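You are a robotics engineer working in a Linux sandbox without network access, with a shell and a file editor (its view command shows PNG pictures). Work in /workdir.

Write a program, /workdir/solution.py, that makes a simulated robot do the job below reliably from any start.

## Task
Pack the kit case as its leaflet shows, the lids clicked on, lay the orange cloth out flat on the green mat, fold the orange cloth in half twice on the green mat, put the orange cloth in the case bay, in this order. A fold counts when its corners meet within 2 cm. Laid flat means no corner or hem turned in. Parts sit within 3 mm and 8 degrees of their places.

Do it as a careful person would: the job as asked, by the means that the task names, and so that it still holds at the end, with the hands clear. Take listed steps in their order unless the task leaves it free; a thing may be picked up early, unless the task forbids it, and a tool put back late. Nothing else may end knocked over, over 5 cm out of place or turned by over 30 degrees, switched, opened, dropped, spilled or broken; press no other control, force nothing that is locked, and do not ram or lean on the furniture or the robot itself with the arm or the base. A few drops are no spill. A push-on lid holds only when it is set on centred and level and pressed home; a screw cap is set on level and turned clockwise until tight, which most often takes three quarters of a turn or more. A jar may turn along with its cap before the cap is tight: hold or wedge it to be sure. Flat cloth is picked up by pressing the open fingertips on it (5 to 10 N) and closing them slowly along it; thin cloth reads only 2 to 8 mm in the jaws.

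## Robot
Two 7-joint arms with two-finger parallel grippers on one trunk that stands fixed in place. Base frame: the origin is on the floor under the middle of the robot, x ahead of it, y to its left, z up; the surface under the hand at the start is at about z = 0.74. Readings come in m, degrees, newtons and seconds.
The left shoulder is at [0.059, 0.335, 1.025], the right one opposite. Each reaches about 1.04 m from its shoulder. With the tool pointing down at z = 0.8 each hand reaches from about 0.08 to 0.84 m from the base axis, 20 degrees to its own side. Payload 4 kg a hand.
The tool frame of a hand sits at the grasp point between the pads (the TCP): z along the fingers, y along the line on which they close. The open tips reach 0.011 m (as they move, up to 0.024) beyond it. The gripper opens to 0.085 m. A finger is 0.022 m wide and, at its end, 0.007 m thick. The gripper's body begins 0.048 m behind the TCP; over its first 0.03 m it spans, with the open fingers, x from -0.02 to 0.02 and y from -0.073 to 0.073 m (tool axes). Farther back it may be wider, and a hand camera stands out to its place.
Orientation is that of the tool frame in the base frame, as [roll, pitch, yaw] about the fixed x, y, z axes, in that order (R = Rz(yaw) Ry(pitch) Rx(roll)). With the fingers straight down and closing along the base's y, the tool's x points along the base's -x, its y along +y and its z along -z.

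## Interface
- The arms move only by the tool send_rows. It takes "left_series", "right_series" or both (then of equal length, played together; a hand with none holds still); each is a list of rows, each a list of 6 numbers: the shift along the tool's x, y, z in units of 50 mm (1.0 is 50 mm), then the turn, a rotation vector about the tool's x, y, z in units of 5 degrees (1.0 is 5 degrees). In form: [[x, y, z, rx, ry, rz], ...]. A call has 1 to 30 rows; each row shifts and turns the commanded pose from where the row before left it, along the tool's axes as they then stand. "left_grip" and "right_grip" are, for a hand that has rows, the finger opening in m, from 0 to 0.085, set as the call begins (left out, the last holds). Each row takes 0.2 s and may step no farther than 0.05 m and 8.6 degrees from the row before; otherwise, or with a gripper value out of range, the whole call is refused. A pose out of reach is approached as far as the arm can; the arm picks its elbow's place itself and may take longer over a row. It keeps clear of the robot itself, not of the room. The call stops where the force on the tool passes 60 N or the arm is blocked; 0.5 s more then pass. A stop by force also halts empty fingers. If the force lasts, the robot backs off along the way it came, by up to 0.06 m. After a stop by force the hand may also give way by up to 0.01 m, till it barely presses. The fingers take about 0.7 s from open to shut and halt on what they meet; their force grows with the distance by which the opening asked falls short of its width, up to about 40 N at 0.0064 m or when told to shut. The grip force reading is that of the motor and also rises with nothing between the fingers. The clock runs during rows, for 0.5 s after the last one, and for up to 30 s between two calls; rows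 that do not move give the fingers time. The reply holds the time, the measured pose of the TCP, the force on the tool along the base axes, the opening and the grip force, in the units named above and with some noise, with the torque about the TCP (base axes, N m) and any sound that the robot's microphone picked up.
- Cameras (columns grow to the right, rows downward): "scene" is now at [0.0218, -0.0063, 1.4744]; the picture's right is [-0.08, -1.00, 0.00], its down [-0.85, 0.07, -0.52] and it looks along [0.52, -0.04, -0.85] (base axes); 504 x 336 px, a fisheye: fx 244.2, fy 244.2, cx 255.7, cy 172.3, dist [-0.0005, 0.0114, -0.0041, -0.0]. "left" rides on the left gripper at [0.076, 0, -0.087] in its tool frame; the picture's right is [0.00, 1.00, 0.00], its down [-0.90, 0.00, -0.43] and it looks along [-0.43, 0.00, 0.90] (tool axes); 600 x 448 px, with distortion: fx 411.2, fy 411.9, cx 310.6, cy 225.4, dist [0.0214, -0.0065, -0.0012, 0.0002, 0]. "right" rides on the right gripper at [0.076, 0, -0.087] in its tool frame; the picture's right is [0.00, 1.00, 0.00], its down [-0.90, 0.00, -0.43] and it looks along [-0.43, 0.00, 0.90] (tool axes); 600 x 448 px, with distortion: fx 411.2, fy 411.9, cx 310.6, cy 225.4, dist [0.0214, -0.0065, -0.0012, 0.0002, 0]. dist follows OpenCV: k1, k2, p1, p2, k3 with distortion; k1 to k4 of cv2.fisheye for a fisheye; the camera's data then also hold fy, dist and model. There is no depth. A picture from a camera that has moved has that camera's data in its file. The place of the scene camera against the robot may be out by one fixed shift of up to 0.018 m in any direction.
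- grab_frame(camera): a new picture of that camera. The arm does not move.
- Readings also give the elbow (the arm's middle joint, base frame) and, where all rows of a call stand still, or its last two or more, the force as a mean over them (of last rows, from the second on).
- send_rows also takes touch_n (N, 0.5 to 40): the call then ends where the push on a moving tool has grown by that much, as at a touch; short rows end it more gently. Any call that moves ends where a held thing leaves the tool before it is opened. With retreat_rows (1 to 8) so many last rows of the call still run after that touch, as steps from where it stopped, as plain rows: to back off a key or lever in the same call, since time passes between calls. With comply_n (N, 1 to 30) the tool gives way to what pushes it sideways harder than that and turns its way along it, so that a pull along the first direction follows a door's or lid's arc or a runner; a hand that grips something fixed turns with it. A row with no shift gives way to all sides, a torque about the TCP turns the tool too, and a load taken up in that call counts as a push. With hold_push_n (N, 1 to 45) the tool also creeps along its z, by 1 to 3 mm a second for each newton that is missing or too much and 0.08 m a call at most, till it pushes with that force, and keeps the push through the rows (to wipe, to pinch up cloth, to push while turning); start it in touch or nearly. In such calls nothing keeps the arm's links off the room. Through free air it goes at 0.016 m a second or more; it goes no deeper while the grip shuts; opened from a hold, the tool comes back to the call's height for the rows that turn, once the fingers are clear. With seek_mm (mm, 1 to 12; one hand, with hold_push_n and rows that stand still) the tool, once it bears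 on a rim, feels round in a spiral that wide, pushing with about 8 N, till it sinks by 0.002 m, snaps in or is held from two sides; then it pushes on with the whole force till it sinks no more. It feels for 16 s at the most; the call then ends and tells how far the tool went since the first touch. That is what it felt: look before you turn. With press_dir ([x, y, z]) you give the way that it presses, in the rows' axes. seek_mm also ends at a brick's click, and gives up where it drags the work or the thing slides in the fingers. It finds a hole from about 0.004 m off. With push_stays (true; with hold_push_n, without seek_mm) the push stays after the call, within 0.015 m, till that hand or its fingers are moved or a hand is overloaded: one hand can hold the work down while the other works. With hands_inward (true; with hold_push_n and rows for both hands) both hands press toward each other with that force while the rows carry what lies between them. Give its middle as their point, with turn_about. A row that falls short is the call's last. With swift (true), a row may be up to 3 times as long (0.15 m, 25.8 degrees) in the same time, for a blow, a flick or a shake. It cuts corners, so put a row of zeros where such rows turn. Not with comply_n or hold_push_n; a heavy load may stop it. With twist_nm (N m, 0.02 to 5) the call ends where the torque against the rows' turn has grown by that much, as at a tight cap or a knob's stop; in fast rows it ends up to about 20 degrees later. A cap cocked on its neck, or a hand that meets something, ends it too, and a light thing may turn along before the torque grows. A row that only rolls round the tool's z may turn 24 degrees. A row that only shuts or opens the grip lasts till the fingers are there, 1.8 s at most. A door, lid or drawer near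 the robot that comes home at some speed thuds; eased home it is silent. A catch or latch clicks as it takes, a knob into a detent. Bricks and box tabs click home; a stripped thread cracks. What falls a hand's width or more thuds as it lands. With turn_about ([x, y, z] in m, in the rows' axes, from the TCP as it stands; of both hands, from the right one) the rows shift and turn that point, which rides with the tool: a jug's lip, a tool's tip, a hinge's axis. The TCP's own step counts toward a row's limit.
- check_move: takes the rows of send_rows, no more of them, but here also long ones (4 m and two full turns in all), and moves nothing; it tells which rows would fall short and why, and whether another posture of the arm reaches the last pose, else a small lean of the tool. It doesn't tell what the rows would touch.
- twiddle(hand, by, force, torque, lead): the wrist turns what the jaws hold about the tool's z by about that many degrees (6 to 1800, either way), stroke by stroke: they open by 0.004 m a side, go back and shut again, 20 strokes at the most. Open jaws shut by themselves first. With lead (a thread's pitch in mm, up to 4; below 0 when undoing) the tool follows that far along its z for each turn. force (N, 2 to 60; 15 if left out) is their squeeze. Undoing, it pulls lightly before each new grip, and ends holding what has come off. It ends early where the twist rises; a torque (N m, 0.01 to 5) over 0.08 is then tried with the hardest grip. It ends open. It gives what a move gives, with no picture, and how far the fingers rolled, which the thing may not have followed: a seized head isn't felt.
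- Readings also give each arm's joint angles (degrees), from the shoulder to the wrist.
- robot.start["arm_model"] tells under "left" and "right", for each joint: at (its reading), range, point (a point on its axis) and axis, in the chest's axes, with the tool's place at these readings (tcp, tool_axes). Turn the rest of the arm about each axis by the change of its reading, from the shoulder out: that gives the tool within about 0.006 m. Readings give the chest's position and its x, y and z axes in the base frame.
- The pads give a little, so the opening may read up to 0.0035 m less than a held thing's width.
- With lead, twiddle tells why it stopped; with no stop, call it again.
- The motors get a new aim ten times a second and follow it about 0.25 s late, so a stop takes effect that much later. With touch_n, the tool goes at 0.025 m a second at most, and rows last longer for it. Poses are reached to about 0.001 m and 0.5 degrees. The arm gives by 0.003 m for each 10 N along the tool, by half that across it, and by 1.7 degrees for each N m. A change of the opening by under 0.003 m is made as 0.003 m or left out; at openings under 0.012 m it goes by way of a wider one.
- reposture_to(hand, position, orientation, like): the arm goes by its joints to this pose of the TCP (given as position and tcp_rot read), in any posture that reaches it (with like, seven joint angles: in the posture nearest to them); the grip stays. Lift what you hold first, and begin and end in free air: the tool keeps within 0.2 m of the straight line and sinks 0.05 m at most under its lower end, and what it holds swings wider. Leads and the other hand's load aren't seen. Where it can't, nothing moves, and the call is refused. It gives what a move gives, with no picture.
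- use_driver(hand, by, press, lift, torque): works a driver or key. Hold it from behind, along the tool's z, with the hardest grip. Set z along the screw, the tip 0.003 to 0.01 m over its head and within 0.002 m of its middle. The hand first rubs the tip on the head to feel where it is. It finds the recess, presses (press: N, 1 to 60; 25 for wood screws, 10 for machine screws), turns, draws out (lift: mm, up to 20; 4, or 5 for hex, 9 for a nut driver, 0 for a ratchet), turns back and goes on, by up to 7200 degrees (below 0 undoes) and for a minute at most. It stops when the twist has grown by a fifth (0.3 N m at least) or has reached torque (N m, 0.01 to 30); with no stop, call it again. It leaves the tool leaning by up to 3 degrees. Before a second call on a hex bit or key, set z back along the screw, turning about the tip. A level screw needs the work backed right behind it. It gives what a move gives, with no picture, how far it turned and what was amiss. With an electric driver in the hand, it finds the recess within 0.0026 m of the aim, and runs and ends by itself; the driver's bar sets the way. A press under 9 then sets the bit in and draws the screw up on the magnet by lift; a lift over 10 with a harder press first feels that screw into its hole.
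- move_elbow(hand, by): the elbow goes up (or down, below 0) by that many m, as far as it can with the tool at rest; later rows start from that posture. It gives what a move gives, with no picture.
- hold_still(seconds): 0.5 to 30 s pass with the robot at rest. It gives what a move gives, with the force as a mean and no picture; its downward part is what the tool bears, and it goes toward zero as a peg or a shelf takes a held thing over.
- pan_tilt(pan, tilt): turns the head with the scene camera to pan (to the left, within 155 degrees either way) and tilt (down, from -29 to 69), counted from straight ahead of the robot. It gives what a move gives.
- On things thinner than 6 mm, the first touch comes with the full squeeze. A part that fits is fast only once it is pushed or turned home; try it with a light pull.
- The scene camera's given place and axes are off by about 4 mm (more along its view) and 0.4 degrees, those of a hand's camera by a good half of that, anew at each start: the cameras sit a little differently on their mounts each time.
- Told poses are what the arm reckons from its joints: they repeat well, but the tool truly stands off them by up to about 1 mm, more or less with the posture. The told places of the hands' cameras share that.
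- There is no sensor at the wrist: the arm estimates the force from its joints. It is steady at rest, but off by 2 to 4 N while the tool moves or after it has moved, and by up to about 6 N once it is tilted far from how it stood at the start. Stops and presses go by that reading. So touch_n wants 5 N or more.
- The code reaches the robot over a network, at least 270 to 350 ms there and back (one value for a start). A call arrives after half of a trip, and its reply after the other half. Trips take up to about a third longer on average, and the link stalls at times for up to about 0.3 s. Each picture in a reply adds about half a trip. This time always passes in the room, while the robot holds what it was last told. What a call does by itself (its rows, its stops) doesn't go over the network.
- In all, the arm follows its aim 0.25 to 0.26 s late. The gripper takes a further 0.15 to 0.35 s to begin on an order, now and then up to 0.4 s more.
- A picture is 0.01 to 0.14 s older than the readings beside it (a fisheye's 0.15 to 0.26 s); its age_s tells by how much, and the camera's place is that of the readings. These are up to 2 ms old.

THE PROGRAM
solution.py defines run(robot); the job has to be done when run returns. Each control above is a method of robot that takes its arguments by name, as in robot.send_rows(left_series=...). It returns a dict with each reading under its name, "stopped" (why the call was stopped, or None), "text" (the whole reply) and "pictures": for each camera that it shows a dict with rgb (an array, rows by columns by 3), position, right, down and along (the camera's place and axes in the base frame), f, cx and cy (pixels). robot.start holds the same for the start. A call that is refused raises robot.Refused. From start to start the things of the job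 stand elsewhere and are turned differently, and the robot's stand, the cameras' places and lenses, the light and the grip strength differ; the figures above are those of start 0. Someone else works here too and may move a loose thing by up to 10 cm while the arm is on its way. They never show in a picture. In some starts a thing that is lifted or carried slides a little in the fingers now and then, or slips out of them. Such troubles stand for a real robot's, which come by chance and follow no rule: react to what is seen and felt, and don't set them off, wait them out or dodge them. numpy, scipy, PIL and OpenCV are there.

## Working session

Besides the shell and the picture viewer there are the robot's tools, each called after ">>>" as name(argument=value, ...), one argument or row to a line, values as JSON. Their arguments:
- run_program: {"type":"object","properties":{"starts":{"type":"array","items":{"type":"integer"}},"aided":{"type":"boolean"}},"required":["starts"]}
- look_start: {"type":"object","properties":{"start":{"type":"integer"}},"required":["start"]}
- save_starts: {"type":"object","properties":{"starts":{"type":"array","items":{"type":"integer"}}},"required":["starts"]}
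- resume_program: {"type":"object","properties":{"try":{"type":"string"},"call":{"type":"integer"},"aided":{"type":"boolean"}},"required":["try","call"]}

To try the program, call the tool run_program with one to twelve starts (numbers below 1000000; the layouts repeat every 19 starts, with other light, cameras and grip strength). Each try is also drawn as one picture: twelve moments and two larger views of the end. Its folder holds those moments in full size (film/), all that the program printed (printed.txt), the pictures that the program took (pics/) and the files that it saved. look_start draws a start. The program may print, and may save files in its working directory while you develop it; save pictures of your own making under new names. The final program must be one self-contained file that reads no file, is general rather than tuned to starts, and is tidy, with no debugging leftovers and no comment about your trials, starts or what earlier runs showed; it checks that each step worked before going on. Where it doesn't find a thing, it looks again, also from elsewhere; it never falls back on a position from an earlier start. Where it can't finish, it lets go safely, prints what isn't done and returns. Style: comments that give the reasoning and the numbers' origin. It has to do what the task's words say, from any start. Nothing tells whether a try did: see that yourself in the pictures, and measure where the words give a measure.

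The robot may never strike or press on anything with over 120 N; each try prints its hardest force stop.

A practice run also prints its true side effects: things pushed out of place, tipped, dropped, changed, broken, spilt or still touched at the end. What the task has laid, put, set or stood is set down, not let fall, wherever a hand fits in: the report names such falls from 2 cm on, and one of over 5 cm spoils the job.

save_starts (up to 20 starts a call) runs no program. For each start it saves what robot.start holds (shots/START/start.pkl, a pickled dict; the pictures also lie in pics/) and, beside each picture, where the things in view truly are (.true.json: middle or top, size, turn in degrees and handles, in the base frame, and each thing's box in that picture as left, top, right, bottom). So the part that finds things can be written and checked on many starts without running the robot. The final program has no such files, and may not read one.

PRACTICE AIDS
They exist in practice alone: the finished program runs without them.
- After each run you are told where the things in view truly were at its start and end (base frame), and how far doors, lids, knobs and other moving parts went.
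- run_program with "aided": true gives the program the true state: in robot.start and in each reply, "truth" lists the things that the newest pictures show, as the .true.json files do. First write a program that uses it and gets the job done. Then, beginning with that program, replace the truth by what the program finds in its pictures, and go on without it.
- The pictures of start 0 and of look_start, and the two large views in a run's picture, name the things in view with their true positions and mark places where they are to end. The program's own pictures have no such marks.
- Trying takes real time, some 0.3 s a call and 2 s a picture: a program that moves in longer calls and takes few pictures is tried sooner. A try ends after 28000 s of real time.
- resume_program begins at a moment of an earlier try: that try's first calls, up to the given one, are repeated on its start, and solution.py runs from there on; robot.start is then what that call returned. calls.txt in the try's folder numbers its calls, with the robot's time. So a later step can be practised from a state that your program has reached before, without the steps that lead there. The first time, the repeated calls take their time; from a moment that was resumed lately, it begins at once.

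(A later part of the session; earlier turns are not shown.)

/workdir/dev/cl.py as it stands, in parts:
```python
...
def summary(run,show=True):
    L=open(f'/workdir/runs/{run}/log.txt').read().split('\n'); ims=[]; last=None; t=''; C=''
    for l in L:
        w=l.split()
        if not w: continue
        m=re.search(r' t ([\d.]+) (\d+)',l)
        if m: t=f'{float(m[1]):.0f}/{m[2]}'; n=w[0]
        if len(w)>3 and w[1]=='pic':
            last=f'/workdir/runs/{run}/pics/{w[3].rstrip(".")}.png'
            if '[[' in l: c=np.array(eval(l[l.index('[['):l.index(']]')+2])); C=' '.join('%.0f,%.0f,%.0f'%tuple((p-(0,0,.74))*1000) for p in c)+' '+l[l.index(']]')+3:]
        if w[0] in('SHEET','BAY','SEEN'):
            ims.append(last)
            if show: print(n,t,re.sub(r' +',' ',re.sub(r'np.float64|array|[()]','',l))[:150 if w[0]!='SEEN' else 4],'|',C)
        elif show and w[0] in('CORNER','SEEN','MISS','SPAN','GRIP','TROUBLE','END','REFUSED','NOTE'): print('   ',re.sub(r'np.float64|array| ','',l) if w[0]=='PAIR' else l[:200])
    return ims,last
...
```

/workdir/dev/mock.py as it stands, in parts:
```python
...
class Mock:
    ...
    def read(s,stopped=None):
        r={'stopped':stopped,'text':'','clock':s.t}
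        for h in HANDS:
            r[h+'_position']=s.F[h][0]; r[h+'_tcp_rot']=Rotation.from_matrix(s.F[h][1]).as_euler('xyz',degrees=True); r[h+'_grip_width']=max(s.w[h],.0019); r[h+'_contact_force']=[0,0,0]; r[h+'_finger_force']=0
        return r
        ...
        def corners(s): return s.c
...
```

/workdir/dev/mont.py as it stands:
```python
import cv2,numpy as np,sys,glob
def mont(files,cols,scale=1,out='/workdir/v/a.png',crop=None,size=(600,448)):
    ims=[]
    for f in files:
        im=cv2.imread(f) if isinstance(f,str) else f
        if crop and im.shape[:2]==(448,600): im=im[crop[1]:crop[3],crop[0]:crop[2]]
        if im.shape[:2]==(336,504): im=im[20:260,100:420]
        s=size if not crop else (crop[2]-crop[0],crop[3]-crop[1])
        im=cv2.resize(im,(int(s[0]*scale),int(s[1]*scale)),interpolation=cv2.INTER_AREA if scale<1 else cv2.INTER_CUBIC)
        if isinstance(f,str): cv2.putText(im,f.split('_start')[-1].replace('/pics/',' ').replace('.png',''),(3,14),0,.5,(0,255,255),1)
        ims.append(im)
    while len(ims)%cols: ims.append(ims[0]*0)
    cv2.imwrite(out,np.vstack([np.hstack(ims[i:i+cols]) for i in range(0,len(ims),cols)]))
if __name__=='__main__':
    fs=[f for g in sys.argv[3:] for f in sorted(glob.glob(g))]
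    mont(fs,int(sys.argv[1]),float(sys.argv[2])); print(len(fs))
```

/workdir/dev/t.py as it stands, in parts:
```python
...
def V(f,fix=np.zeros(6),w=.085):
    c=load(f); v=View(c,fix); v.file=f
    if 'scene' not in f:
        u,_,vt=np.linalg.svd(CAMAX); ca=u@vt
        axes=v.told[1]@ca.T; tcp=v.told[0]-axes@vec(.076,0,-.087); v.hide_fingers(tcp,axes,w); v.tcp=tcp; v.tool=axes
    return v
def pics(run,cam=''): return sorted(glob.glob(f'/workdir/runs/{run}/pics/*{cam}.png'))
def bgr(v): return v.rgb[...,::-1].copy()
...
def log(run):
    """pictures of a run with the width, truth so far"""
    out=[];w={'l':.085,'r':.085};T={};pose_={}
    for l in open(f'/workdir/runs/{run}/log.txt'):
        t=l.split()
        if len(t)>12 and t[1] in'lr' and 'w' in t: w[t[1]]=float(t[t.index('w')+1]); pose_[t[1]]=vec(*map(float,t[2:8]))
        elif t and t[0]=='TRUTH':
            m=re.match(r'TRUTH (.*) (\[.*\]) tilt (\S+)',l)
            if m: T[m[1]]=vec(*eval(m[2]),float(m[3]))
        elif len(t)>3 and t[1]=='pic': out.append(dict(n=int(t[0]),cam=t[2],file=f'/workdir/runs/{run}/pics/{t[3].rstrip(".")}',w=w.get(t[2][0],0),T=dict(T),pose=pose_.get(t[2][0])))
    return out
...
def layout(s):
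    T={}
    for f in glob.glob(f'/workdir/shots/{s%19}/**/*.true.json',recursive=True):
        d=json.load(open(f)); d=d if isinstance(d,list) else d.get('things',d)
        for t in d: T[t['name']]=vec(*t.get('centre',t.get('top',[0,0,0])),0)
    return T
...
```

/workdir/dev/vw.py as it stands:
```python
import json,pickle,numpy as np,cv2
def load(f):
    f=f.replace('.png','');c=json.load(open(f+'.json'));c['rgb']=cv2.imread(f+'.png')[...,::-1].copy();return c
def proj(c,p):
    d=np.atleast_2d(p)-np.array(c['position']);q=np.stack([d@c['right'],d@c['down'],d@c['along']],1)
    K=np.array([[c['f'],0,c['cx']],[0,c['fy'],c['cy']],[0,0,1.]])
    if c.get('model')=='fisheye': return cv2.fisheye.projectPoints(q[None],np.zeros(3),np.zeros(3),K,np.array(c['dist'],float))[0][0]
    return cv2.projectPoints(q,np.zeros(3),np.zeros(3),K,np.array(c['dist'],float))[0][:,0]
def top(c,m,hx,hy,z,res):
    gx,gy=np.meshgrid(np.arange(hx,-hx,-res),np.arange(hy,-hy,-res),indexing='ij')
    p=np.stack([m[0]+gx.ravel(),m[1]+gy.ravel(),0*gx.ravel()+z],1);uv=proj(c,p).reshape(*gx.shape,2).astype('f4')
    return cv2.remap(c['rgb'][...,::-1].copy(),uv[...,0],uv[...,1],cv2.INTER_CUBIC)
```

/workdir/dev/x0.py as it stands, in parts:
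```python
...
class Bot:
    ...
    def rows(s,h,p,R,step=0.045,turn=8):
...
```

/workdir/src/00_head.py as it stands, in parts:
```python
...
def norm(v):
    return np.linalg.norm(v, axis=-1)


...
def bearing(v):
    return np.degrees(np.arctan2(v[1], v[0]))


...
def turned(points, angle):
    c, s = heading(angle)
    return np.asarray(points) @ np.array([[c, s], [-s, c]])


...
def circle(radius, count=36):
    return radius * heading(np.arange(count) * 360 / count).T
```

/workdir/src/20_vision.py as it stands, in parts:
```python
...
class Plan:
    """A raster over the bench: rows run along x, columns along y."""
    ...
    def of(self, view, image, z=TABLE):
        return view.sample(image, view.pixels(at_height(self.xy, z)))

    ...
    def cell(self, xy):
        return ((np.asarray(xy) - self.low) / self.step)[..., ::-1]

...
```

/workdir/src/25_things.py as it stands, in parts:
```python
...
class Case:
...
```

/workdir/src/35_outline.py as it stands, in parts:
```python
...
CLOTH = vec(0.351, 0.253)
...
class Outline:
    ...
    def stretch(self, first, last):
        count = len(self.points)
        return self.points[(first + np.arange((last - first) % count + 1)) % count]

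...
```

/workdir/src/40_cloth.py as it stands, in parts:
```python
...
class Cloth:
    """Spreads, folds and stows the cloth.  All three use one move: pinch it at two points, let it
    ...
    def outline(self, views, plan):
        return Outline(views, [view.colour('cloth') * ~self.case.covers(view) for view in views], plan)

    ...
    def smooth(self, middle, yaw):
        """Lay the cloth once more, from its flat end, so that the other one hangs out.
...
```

```bash
cd /workdir; python dev/cl.py 039_start44 4 | cut -c1-200
```

```text
1 320/4 SHEET 0.224 [ 0.6325 -0.2323] 45.3 [0.1477 0.1309] 0.0381 False | 562,-205,1 634,-327,2 649,-297,6 637,-131,1 0.23 0.816
    CORNER right [ 0.6353 -0.3264] 114 0.88
    GRIP [0.0041]
16 357/155 SEEN | 559,-487,1 647,-474,2 483,-235,3 516,-176,2 0.36 0.794
    CORNER left [ 0.4919 -0.1852] -33 0.49
    GRIP [0.0032]
    SPAN 0.28 [0.0032, 0.0041]
    NOTE laid [29]
33 395/350 SEEN | 462,-328,1 596,-419,1 415,-231,1 595,-136,1 0.47 0.787
    CORNER right [ 0.417  -0.2308] 10 0.93
    GRIP [0.0019]
    SPAN 0.165 [0.0032, 0.0019]
    NOTE laid [46]
49 436/502 SHEET 0.509 [ 0.5292 -0.2541] -13.1 [0.2978 0.1621] 0.053 False | 447,-310,1 358,-279,11 641,-358,3 598,-142,1 0.5 0.772
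    CORNER right [ 0.3549 -0.2803] 19 0.9
    GRIP [0.0027]
65 475/638 SEEN | 606,-378,1 650,-452,7 515,-186,3 360,-214,2 0.59 0.789
    CORNER left [ 0.3602 -0.2166] -31 0.93
    GRIP [0.0024]
    SPAN 0.335 [0.0024, 0.0027]
    NOTE laid [78]
82 517/763 SEEN | 362,-327,13 574,-436,6 485,-219,1 536,-80,2 0.61 0.785
    MISS the cloth shows no corner to take
    TROUBLE the cloth shows no corner to take
86 525/774 SHEET 0.643 [ 0.5264 -0.2443] 62.9 [0.2993 0.2283] 0.1193 False | 362,-327,13 574,-436,6 485,-219,1 544,-54,1 0.63 0.774
    CORNER right [ 0.5759 -0.4378] 108 0.94
    GRIP [0.0024]
101 560/874 SEEN | 547,-393,1 648,-455,9 494,-295,1 438,-155,3 0.53 0.787
    CORNER left [ 0.4375 -0.158 ] -48 0.95
    GRIP [0.0024]
    SPAN 0.327 [0.0024, 0.0024]
    NOTE laid [114]
118 601/1039 SEEN | 367,-328,9 590,-436,4 488,-205,2 546,-78,3 0.59 0.786
    MISS the cloth shows no corner to take
    TROUBLE the cloth shows no corner to take
122 610/1054 SHEET 0.617 [ 0.5317 -0.2488] 62.5 [0.3001 0.2176] 0.1155 False | 367,-328,9 590,-436,4 488,-205,2 541,-66,1 0.6 0.775
    CORNER right [ 0.5928 -0.4381] 119 0.97
    GRIP [0.0024]
137 645/1152 SEEN | 552,-382,1 650,-455,13 498,-275,1 461,-142,4 0.51 0.786
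    CORNER left [ 0.4617 -0.1448] -49 0.94
    GRIP [0.0024]
    SPAN 0.325 [0.0024, 0.0024]
    NOTE laid [150]
154 683/1301 SEEN | 368,-330,9 577,-425,4 443,-169,1 546,-89,7 0.58 0.788
    MISS the cloth shows no corner to take
    TROUBLE the cloth shows no corner to take
158 692/1322 SHEET 0.607 [ 0.5281 -0.2458] 62.7 [0.3048 0.2045] 0.1038 False | 368,-330,9 577,-425,4 443,-169,1 547,-82,1 0.59 0.778
    CORNER right [ 0.3664 -0.3305] 17 0.94
    GRIP [0.0019]
174 734/1472 SEEN | 647,-454,3 542,-346,1 543,-157,9 438,-327,1 0.47 0.777
    CORNER left [ 0.5457 -0.159 ] -135 0.97
    GRIP [0.0032]
    SPAN 0.291 [0.0032, 0.0019]
    NOTE laid [187]
191 774/1671 SEEN | 571,-403,5 536,-256,10 548,-86,26 449,-138,8 0.43 0.791
    CORNER right [ 0.4521 -0.1356] -15 0.84
    GRIP [0.0019]
    SPAN 0.1 [0.0027, 0.0019]
    NOTE laid [204]
207 814/1849 SHEET 0.258 [ 0.6258 -0.2299] -53.5 [0.2009 0.1295] 0.0539 False | 611,-299,1 512,-184,2 623,-138,5 648,-333,15 0.25 0.788
    CORNER right [ 0.5138 -0.1841] -13 0.96
    GRIP [0.0032]
223 853/1986 SEEN | 486,-376,11 651,-453,8 471,-243,10 508,-185,1 0.45 0.789
    CORNER left [ 0.5082 -0.1876] -76 0.87
    GRIP [0.0032]
    SPAN 0.271 [0.0032, 0.0032]
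    NOTE laid [236]
240 890/2158 SEEN | 469,-317,13 636,-416,2 583,-122,37 602,-117,5 0.44 0.78
    CORNER right [ 0.4732 -0.3174] 2 0.81
    GRIP [0.0019]
    SPAN 0.237 [0.0032, 0.0019]
    NOTE laid [253]
256 930/2309 SHEET 0.354 [ 0.6103 -0.25 ] 84.1 [0.2858 0.1135] 0.0436 False | 635,-398,2 514,-314,21 605,-134,11 652,-97,1 0.35 0.78
    CORNER right [ 0.5369 -0.1916] 14 0.86
    GRIP [0.0027]
272 972/2424 SEEN | 457,-180,1 499,-258,1 598,-463,25 516,-362,1 0.38 0.786
    CORNER left [ 0.51   -0.1498] -98 0.66
    GRIP [0.0035]
    SPAN 0.289 [0.0035, 0.0027]
    NOTE laid [285]
289 1009/2564 SEEN | 541,-96,18 483,-139,4 546,-404,1 471,-329,1 0.39 0.792
    CORNER right [ 0.4737 -0.329 ] 15 0.96
    GRIP [0.0027]
    SPAN 0.238 [0.0032, 0.0027]
    NOTE laid [302]
305 1047/2688 SHEET 0.352 [ 0.6337 -0.2588] -85.1 [0.2963 0.1016] 0.0483 False | 608,-100,28 526,-197,4 696,-398,1 619,-412,3 0.34 0.779
    CORNER right [ 0.5276 -0.1969] -2 0.93
    GRIP [0.0024]
321 1090/2821 SEEN | 495,-368,1 655,-455,2 517,-245,4 441,-233,3 0.55 0.784
    CORNER left [ 0.5586 -0.1581] -105 0.81
    GRIP [0.0043]
    SPAN 0.261 [0.0049, 0.0024]
    NOTE laid [334]
338 1128/2961 SEEN | 431,-350,5 646,-401,4 572,-126,6 505,-97,9 0.63 0.79
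    MISS the cloth shows no corner to take
    TROUBLE the cloth shows no corner to take
342 1136/2976 SHEET 0.687 [ 0.5802 -0.2347] 76.9 [0.3005 0.2147] 0.0521 False | 431,-350,5 647,-402,4 572,-125,1 501,-100,13 0.66 0.774
    CORNER right [ 0.4315 -0.3506] 27 0.9
    GRIP [0.0019]
358 1177/3104 SEEN | 656,-456,14 600,-323,1 426,-170,1 403,-294,3 0.47 0.773
    CORNER left [ 0.424  -0.1718] -27 0.7
    GRIP [0.0024]
    SPAN 0.303 [0.0024, 0.0019]
    NOTE laid [371]
375 1220/3272 SEEN | 556,-411,2 405,-346,16 537,-86,1 464,-115,3 0.49 0.794
    MISS the cloth shows no corner to take
    TROUBLE the cloth shows no corner to take
379 1229/3289 SHEET 0.533 [ 0.5239 -0.2276] 83.9 [0.3371 0.1491] 0.0582 False | 556,-411,3 405,-346,16 548,-49,1 467,-112,2 0.52 0.78
    CORNER right [ 0.4692 -0.1121] -32 0.94
    GRIP [0.0035]
394 1263/3399 SEEN | 440,-313,1 518,-313,14 667,-351,9 628,-432,10 0.3 0.791
    CORNER left [ 0.4397 -0.3171] -24 0.81
    GRIP [0.0043]
    SPAN 0.19 [0.0043, 0.0035]
    NOTE laid [407]
411 1302/3588 SEEN | 613,-162,26 654,-156,10 717,-379,1 643,-327,10 0.25 0.795
    MISS the cloth shows no corner to take
    TROUBLE the cloth shows no corner to take
    END real time up
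```

View /workdir/v/a.png

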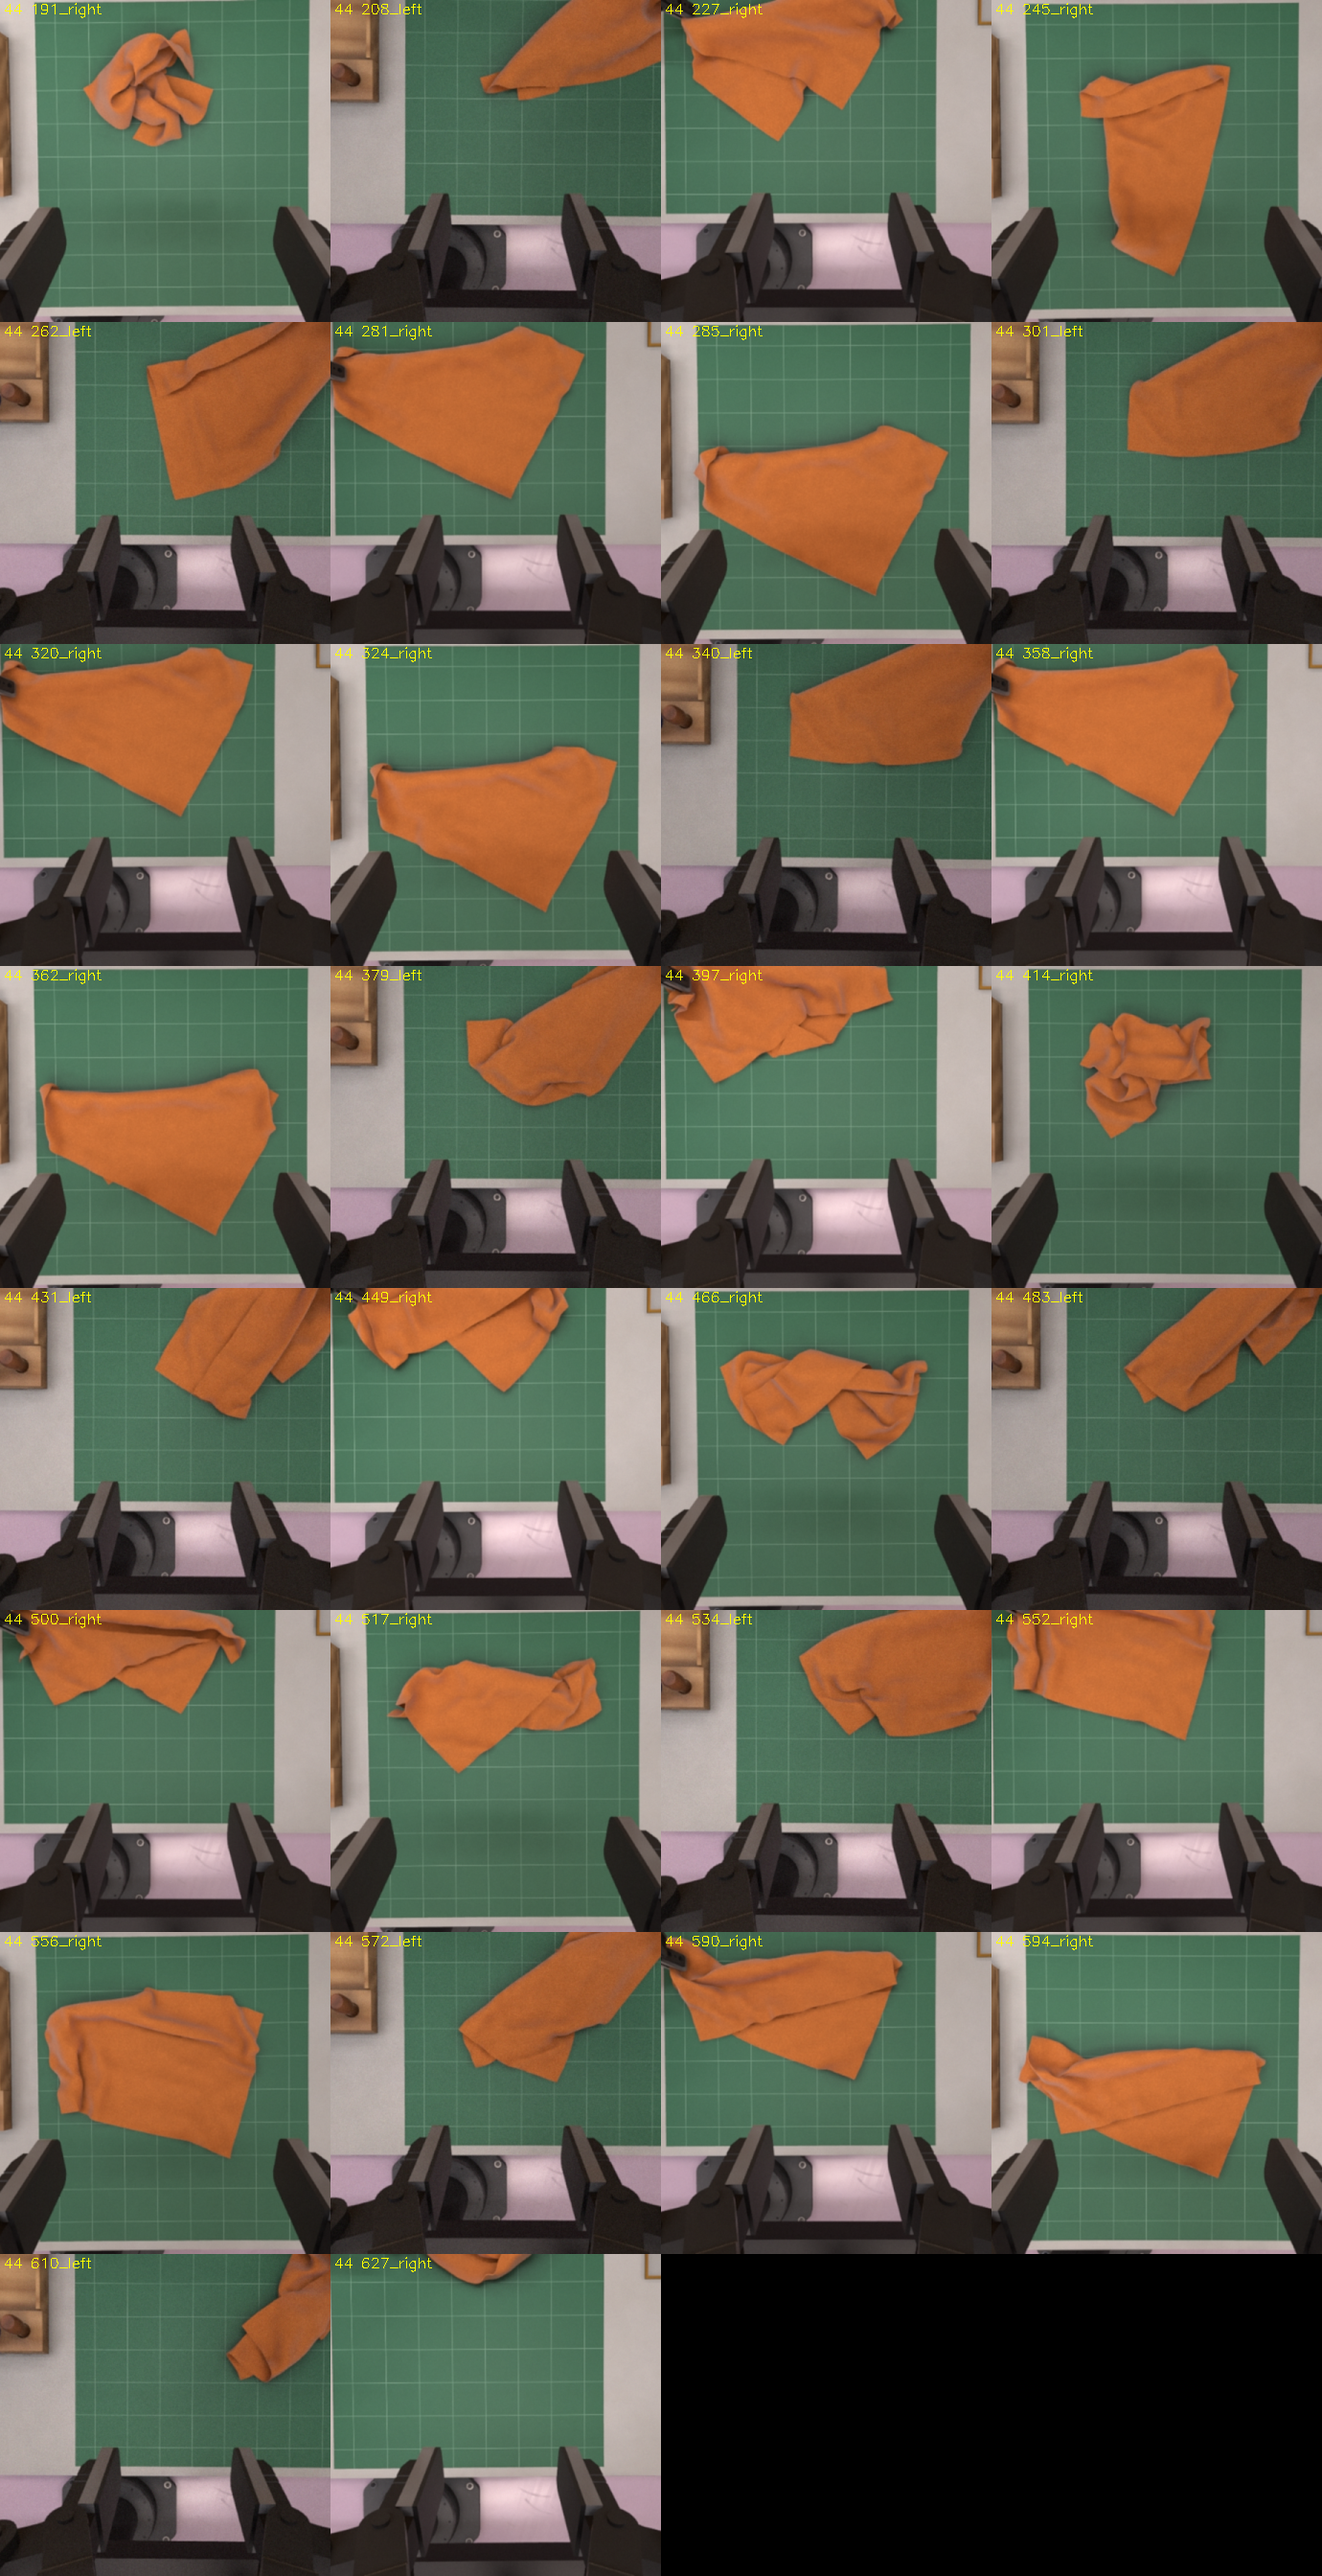

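```bash
cd /workdir
python dev/heaps.py; cat dev/t11.py | head -30
```

```text
exec(open('/workdir/dev/t.py').read())
FEAT=[]
def truth(s):
    T={}
    for f in glob.glob(f'/workdir/shots/{s%19}/**/*.true.json',recursive=True):
        d=json.load(open(f)); d=d if isinstance(d,list) else d.get('things',d)
        for t in d: T[t['name']]=t
    return T
def draw(o,view,C=None,size=.34,mid=None,px=340):
    mid=o.points.mean(0) if mid is None else mid; P=Plan(mid-size/2,mid+size/2-1e-6,size/px)
    im=np.dstack([P.of(view,view.rgb[...,k]) for k in(2,1,0)]).astype(np.uint8)[::-1,::-1].copy()
    u=lambda xy:tuple((px-1-P.cell(xy)).round().astype(int).tolist())
    for p in o.points[::3]: im[min(max(u(p)[1],0),px-1),min(max(u(p)[0],0),px-1)]=(255,255,255)
    if C is not None:
        for c in C: cv2.circle(im,u(vec(*c[:2])),5,(255,255,0),1)
    for c in o.corners()[:6]:
        cv2.line(im,u(c.xy),u(c.xy+.015*heading(c.inward)),(0,0,0),1); cv2.putText(im,'%d'%(c.score*100),u(c.xy-.014*heading(c.inward)+vec(-.004,.008)),0,.4,(0,255,255),1)
    return im
if __name__=='__main__':
  ims=[]
  for run in ['022_start1','022_start10','022_start3','026_start20','026_start22','026_start24','026_start26','027_start27','027_start29','027_start32']:
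    s=int(run.split('start')[1]); T=truth(s); f=pics(run,'left')[1]; v=V(f)
    mat=vec(*T['green mat']['top'][:2]); case=Case(vec(*T['kit case']['centre'][:2]),0)
    FEAT.clear(); o=Outline([v],Plan(mat-.33,mat+.33,.001),case); C=vec(*T['orange cloth']['own_corners']); cs=o.corners()
    print(run,round(o.area/CLOTH.prod(),2),o.cut_off.mean().round(2))
    for tip,a,w,b,u in FEAT:
        d=norm(C[:,:2]-tip); print('   ','TRUE%d'%d.argmin() if d.min()<.012 else '     ','%4.0f %.2f %.1f %.3f  d%.0f'%(a,w*1e3,b*1e3,u,d.min()*1e3))
    ims.append(draw(o,v,C,.3,px=300))
  mont(ims,5,1,size=(300,300))
```

View /workdir/v/a.png

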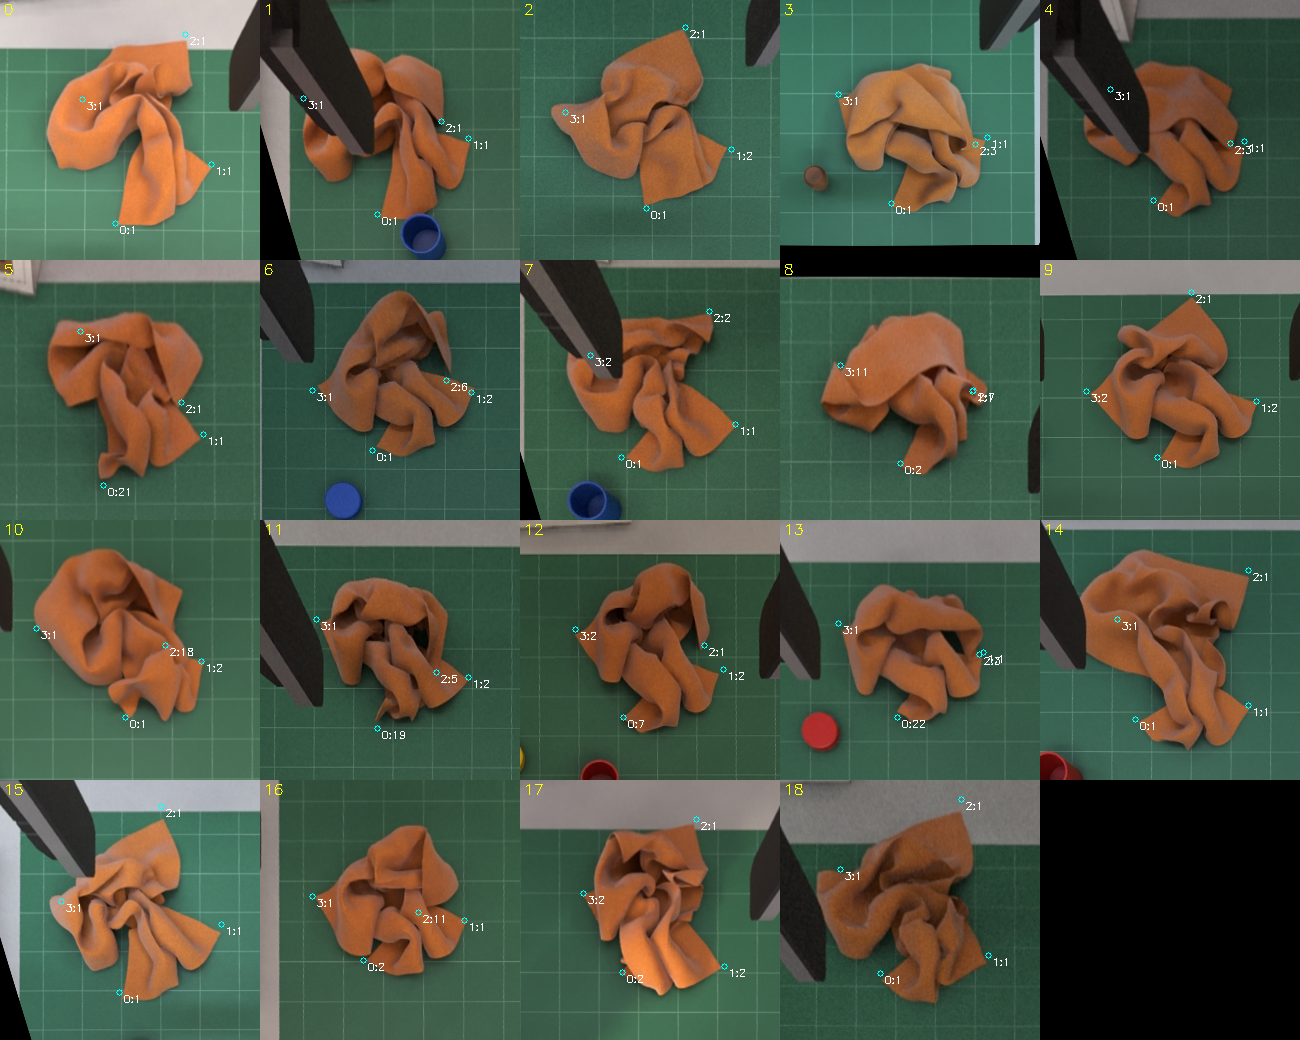

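```bash
cd /workdir; grep -h -o "\['[^]]*other arm[^]]*" runs/033*/log.txt | head -2 | cut -c1-250; cat > dev/ds.py <<'EOF'
# data set of overhead cloth views with the true corners
exec(open('/workdir/dev/t.py').read())
def dataset():
    D=[]
    for run in sorted(os.listdir('/workdir/runs')):
        if not (run[:3] in('031','033') or int(run[:3])>=40) or not os.path.exists(f'/workdir/runs/{run}/log.txt'): continue
        s=int(run.split('start')[1]); case=layout(s)['kit case'][:2]; mat=case-(.06,.365); C=None; f=None; k=0; laid=False
        for l in open(f'/workdir/runs/{run}/log.txt'):
            w=l.split()
            if len(w)>3 and w[1]=='pic':
                if w[2]=='right': f=f'/workdir/runs/{run}/pics/{w[3].rstrip(".")}.png'
                if '[[' in l: C=np.array(eval(l[l.index('[['):l.index(']]')+2]))
            if w and w[0]=='SPAN': laid=True
            if w and w[0]=='SHEET': D.append(dict(run=run,k=k,file=f,C=C,mat=mat,case=case,laid=laid)); k+=1
    return D
def prep(d):
    c=Cloth(None,None,d['mat'],Case(d['case'],0)); v=V(d['file']); return c,v,c.outline([v],c.plan)
def kind(pair,C):
    i=[norm(C[:,:2]-p.xy).argmin() for p in pair]; e=[norm(C[:,:2]-p.xy).min() for p in pair]
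    if max(e)>.022 or i[0]==i[1]: return 'one' if min(e)<.022 else 'none'
    return {1:'short',5:'short',3:'long'}.get(i[0]+i[1],'diag')
EOF
cat > dev/t13.py <<'EOF'
exec(open('/workdir/dev/ds.py').read())
import pickle
D=dataset(); out=[]
for s in range(19):
    pass
for d in D:
    try: c,v,o=prep(d)
    except Trouble: continue
    if o.cut_off.mean()>.05 or o.area/CLOTH.prod()>.93: continue
    cs=o.corners()[:7]; rows=[]
    for a,b in itertools.combinations(cs,2):
        first,last=min((a.index,b.index),(b.index,a.index),key=lambda e:len(o.stretch(*e))); run=o.stretch(first,last); ch=run[-1]-run[0]
        dev=turned(run-run[0],-bearing(ch))[:,1]
        btw=max([k.score for k in cs if k is not a and k is not b and (k.index-first)%len(o.points)<len(run)],default=0)
        rows.append((kind((a,b),d['C']),a.score*b.score,norm(ch),len(run)*.001,dev.min(),dev.max(),btw))
    rows.sort(key=lambda r:-r[1])
    if d['k']==0 or d['laid']:
        print(d['run'][9:],d['k'],'%.2f'%(o.area/CLOTH.prod()),' | '.join('%s %.2f L%d R%d %d/%d b%.1f'%(r[0][:2],r[1],r[2]*1e3,r[3]*1e3,r[4]*1e3,r[5]*1e3,r[6]) for r in rows[:3]+[r for r in rows[3:] if r[0]=='short'][:1]))
EOF
python dev/t13.py | head -60
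```

```text
['right hand out of reach, approached as far as the arm can: row 5 (row 5: the arm would meet the other arm; short by 0.005 m and 0.0 degrees)'
['left hand out of reach, approached as far as the arm can: row 2 (row 2: the arm would meet the other arm; short by 0.013 m and 0.0 degrees)', 'the right wrist leant on something, up to 16 N', 'stopped in row 3 (right hand): the arm was blocked; the
20 0 0.25 lo 0.85 L168 R286 -39/54 b0.6 | sh 0.81 L141 R186 -31/0 b0.0 | di 0.80 L206 R320 -78/0 b0.7
20 1 0.83 on 0.84 L412 R516 -128/0 b0.5 | lo 0.64 L320 R325 -2/0 b0.0 | on 0.61 L250 R255 -2/2 b0.0
20 2 0.50 no 0.74 L251 R259 -18/0 b0.0 | no 0.48 L258 R283 -7/32 b0.0 | no 0.44 L296 R347 -78/0 b0.0
20 6 0.53 no 0.85 L259 R264 -2/0 b0.0 | on 0.81 L176 R180 -3/0 b0.0 | on 0.78 L310 R433 -137/0 b0.5 | sh 0.43 L260 R268 -11/0 b0.0
20 7 0.29 on 0.88 L201 R242 -63/0 b0.7 | no 0.87 L180 R183 -4/0 b0.0 | on 0.82 L193 R228 -45/0 b0.8
39 0 0.26 di 0.80 L206 R314 -77/0 b0.8 | lo 0.78 L168 R288 -39/52 b0.5 | sh 0.77 L142 R188 -33/0 b0.5
39 1 0.54 di 0.92 L175 R205 0/49 b0.0 | on 0.86 L327 R402 -78/0 b1.0 | on 0.85 L187 R198 -11/1 b0.4 | sh 0.36 L129 R138 0/11 b0.0
39 2 0.58 lo 0.69 L334 R425 -97/0 b0.5 | di 0.47 L145 R171 0/39 b0.0 | sh 0.41 L246 R255 -9/2 b0.0 | sh 0.41 L222 R233 -13/0 b0.3
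39 3 0.83 lo 0.80 L351 R357 -10/0 b0.0 | on 0.67 L397 R554 -171/0 b0.9 | on 0.63 L193 R198 -5/0 b0.0 | sh 0.54 L223 R226 -1/2 b0.0
39 4 0.33 no 0.76 L220 R291 -60/0 b0.8 | no 0.66 L213 R231 -29/0 b0.0 | no 0.66 L59 R61 -1/0 b0.0
39 5 0.83 sh 0.51 L250 R257 -12/0 b0.0 | on 0.35 L234 R238 -6/0 b0.0 | on 0.22 L338 R494 -173/0 b0.9
39 6 0.56 sh 0.56 L239 R255 -27/0 b0.0 | di 0.32 L84 R93 0/11 b0.0 | lo 0.30 L299 R311 -10/3 b0.4 | sh 0.12 L216 R219 -3/2 b0.0
40 0 0.30 di 0.81 L223 R328 -84/0 b0.8 | lo 0.79 L156 R189 -2/35 b0.0 | sh 0.71 L123 R140 -26/0 b0.0 | sh 0.49 L194 R212 -14/14 b0.0
40 3 0.65 on 0.76 L309 R313 -7/0 b0.0 | on 0.49 L239 R263 -32/0 b0.5 | on 0.49 L220 R224 -2/1 b0.0
40 4 0.24 on 0.67 L87 R97 0/15 b0.0 | di 0.67 L259 R312 -53/0 b0.7 | on 0.64 L145 R150 -9/0 b0.0
40 5 0.23 on 0.83 L85 R90 0/9 b0.0 | on 0.55 L145 R158 -21/0 b0.0 | no 0.49 L163 R247 -75/0 b1.0
40 6 0.23 on 0.66 L84 R88 -1/6 b0.0 | on 0.47 L141 R152 -20/0 b0.0 | no 0.39 L169 R239 -70/0 b0.9
40 7 0.23 on 0.69 L82 R86 0/8 b0.0 | on 0.62 L140 R147 -14/0 b0.0 | no 0.57 L171 R232 -67/0 b0.9
40 9 0.80 on 0.66 L309 R314 -9/0 b0.0 | no 0.36 L206 R212 -3/4 b0.0 | on 0.33 L389 R525 -163/0 b0.9
42 0 0.25 on 0.59 L142 R224 -52/0 b0.4 | on 0.51 L173 R278 -70/0 b0.7 | on 0.41 L66 R76 -14/0 b0.0
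44 0 0.23 sh 0.74 L139 R192 -37/0 b0.7 | di 0.65 L194 R347 -85/0 b0.8 | on 0.64 L86 R113 -12/14 b0.5
44 2 0.58 di 0.86 L106 R139 0/43 b0.0 | on 0.66 L319 R414 -70/1 b0.9 | on 0.63 L248 R276 -29/0 b0.4 | sh 0.51 L218 R222 -1/4 b0.0
44 8 0.59 di 0.35 L426 R484 -73/0 b0.3 | on 0.23 L133 R137 -3/0 b0.0 | on 0.17 L301 R348 -63/6 b0.0
44 9 0.24 on 0.58 L195 R260 -42/20 b0.6 | no 0.55 L158 R198 -1/43 b0.0 | no 0.50 L144 R161 -25/0 b0.0
45 0 0.27 sh 0.90 L141 R179 -28/0 b0.5 | on 0.68 L148 R220 -17/34 b0.5 | on 0.66 L225 R393 -115/0 b0.7
45 2 0.89 on 0.79 L421 R566 -172/0 b0.6 | on 0.60 L206 R210 -3/0 b0.0 | lo 0.55 L352 R359 -9/0 b0.0
46 0 0.25 on 0.83 L120 R178 -1/42 b0.4 | on 0.58 L175 R265 -63/0 b0.4 | no 0.54 L192 R255 -50/0 b0.4 | sh 0.40 L122 R164 -30/7 b0.3
46 2 0.72 on 0.86 L271 R275 -3/0 b0.0 | sh 0.83 L245 R250 -4/1 b0.0 | on 0.80 L362 R484 -131/0 b0.2
46 3 0.81 on 0.80 L288 R294 -4/0 b0.0 | on 0.49 L370 R521 -172/0 b0.4 | sh 0.46 L235 R240 -5/0 b0.0
46 4 0.79 on 0.80 L368 R534 -186/0 b0.7 | sh 0.71 L251 R257 -6/0 b0.0 | on 0.62 L272 R278 -9/0 b0.0
46 5 0.82 on 0.82 L289 R293 -1/2 b0.0 | sh 0.56 L237 R241 -3/0 b0.0 | on 0.50 L370 R530 -180/0 b0.5
46 6 0.82 on 0.73 L286 R291 -1/2 b0.0 | no 0.55 L253 R259 -12/0 b0.0 | on 0.53 L368 R520 -174/0 b0.6 | sh 0.47 L236 R241 -6/0 b0.0
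46 7 0.85 on 0.70 L293 R299 -9/0 b0.0 | on 0.67 L373 R544 -190/0 b0.0 | sh 0.57 L247 R252 -8/0 b0.0
46 8 0.87 sh 0.54 L235 R239 -5/0 b0.0 | on 0.43 L379 R537 -181/0 b0.6 | on 0.30 L290 R299 -13/0 b0.0
46 9 0.87 on 0.77 L301 R310 -4/3 b0.1 | on 0.53 L388 R554 -190/0 b0.0 | sh 0.52 L243 R247 -4/0 b0.0
46 10 0.86 on 0.79 L302 R306 -3/0 b0.0 | sh 0.50 L240 R244 -2/1 b0.0 | on 0.48 L385 R548 -184/0 b0.5
46 11 0.87 sh 0.49 L238 R242 -6/0 b0.0 | on 0.48 L385 R542 -181/0 b0.6 | on 0.32 L293 R301 -11/0 b0.0
47 0 0.27 di 0.87 L204 R386 -102/9 b0.9 | lo 0.82 L119 R184 -8/33 b0.5 | sh 0.80 L174 R203 -22/4 b0.4 | sh 0.78 L136 R185 -35/0 b0.5
47 4 0.67 on 0.28 L145 R152 -14/0 b0.0 | on 0.23 L325 R340 -13/6 b0.3 | on 0.22 L289 R389 -117/0 b0.5 | sh 0.16 L234 R238 -6/0 b0.0
47 5 0.60 sh 0.17 L242 R258 -29/0 b0.0 | di 0.13 L371 R430 -65/0 b0.2 | on 0.11 L86 R104 0/24 b0.0
47 9 0.51 on 0.64 L172 R176 0/3 b0.0 | di 0.60 L255 R260 -5/0 b0.0 | on 0.55 L308 R435 -143/0 b0.8
47 10 0.26 no 0.93 L125 R128 -1/1 b0.0 | no 0.83 L214 R304 -102/0 b1.0 | no 0.82 L174 R177 -3/0 b0.0
48 0 0.25 on 0.73 L82 R107 0/30 b0.0 | on 0.69 L185 R214 -36/0 b0.2 | di 0.65 L213 R320 -82/0 b0.9
48 3 0.92 sh 0.77 L250 R256 -3/1 b0.0 | on 0.73 L309 R315 -6/0 b0.0 | on 0.69 L405 R570 -191/0 b0.9
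48 6 0.79 on 0.72 L181 R185 -5/0 b0.0 | on 0.64 L395 R547 -163/0 b0.8 | lo 0.55 L356 R363 -4/3 b0.0 | sh 0.17 L236 R268 -28/0 b0.4
48 7 0.80 on 0.61 L399 R539 -154/0 b0.0 | no 0.38 L363 R370 -2/7 b0.0 | on 0.32 L224 R228 -1/4 b0.0
48 8 0.70 on 0.68 L181 R185 -4/0 b0.0 | on 0.47 L348 R355 -5/7 b0.0 | di 0.37 L386 R539 -163/0 b0.9 | sh 0.17 L228 R234 -7/0 b0.0
48 11 0.85 on 0.51 L180 R184 0/2 b0.0 | on 0.43 L404 R546 -158/0 b0.6 | lo 0.27 L354 R363 -14/0 b0.0 | sh 0.14 L210 R218 -2/6 b0.0
49 0 0.21 di 0.62 L196 R277 -71/0 b0.6 | on 0.49 L85 R100 0/22 b0.0 | on 0.44 L158 R178 -31/0 b0.0 | sh 0.15 L123 R154 -21/2 b0.5
49 2 0.34 no 0.31 L283 R299 -36/0 b0.2 | on 0.25 L284 R327 -43/0 b0.4 | on 0.23 L147 R154 -5/3 b0.0
49 3 0.36 no 0.33 L288 R310 -42/0 b0.4 | on 0.27 L143 R151 -6/2 b0.0 | no 0.27 L93 R97 0/7 b0.0
49 4 0.37 no 0.27 L295 R308 -26/0 b0.0 | no 0.26 L182 R260 -83/0 b0.4 | on 0.26 L137 R146 -5/4 b0.0
49 5 0.64 sh 0.54 L240 R244 -5/1 b0.0 | lo 0.35 L324 R348 -31/0 b0.3 | lo 0.28 L313 R321 -11/3 b0.0
49 6 0.91 on 0.65 L404 R572 -196/0 b0.7 | on 0.65 L313 R317 -4/0 b0.0 | no 0.52 L253 R256 -1/1 b0.0 | sh 0.29 L244 R249 -5/0 b0.0
49 8 0.93 on 0.71 L405 R572 -193/0 b0.8 | sh 0.67 L247 R251 -4/0 b0.0 | lo 0.63 L321 R326 -4/2 b0.0
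49 11 0.92 on 0.69 L315 R320 -5/1 b0.0 | sh 0.62 L249 R255 -6/0 b0.0 | on 0.55 L400 R572 -196/0 b0.6
```

```bash
cd /workdir; cat > dev/t14.py <<'EOF'
exec(open('/workdir/dev/ds.py').read())
def top(d,px=220,size=.5):
    v=V(d['file']); P=Plan(d['mat']-size/2,d['mat']+size/2-1e-6,size/px)
    im=np.dstack([P.of(v,v.rgb[...,k]) for k in(2,1,0)]).astype(np.uint8)[::-1,::-1].copy()
    im=np.clip(im*(200/np.percentile(im,97)),0,255).astype(np.uint8)
    for k,q in enumerate(d['C']):
        u=tuple((px-1-P.cell(q[:2])).round().astype(int).tolist()); cv2.circle(im,u,3,(255,255,0),1); cv2.putText(im,f'{k}:{(q[2]-.74)*1e3:.0f}',(u[0]+3,u[1]+10),0,.33,(255,255,255),1)
    cv2.putText(im,f"{d['run'][9:]}.{d['k']}",(2,12),0,.45,(0,255,255),1); return im
if __name__=='__main__':
    D=dataset(); ims=[]; n=int(sys.argv[1])
    for r in sys.argv[2:]:
        L=[top(d) for d in D if d['run']==r][1:n+1]; ims+=L+[np.zeros((220,220,3),np.uint8)]*(n-len(L))
    mont(ims,n,1,size=(220,220))
EOF
python dev/t14.py 8 033_start45 033_start46 033_start47 033_start48 033_start49; for s in 46 48; do grep -h SPAN runs/033_start$s/log.txt | head -8 | cut -c6- | tr '\n' ' '; echo; done
```

```text
0.255 [0.0029, 0.002] 0.25 [0.002, 0.002] 0.282 [0.0023, 0.002] 0.245 [0.002, 0.0023] 0.277 [0.002, 0.002] 0.271 [0.002, 0.0023] 0.277 [0.0029, 0.0023] 0.276 [0.002, 0.0023] 
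0.185 [0.0021, 0.0021] 0.207 [0.0021, 0.0021] 0.218 [0.0021, 0.0021] 0.193 [0.0027, 0.0023] 0.192 [0.0017, 0.0027] 0.334 [0.0027, 0.0023] 0.321 [0.0021, 0.0023] 
```

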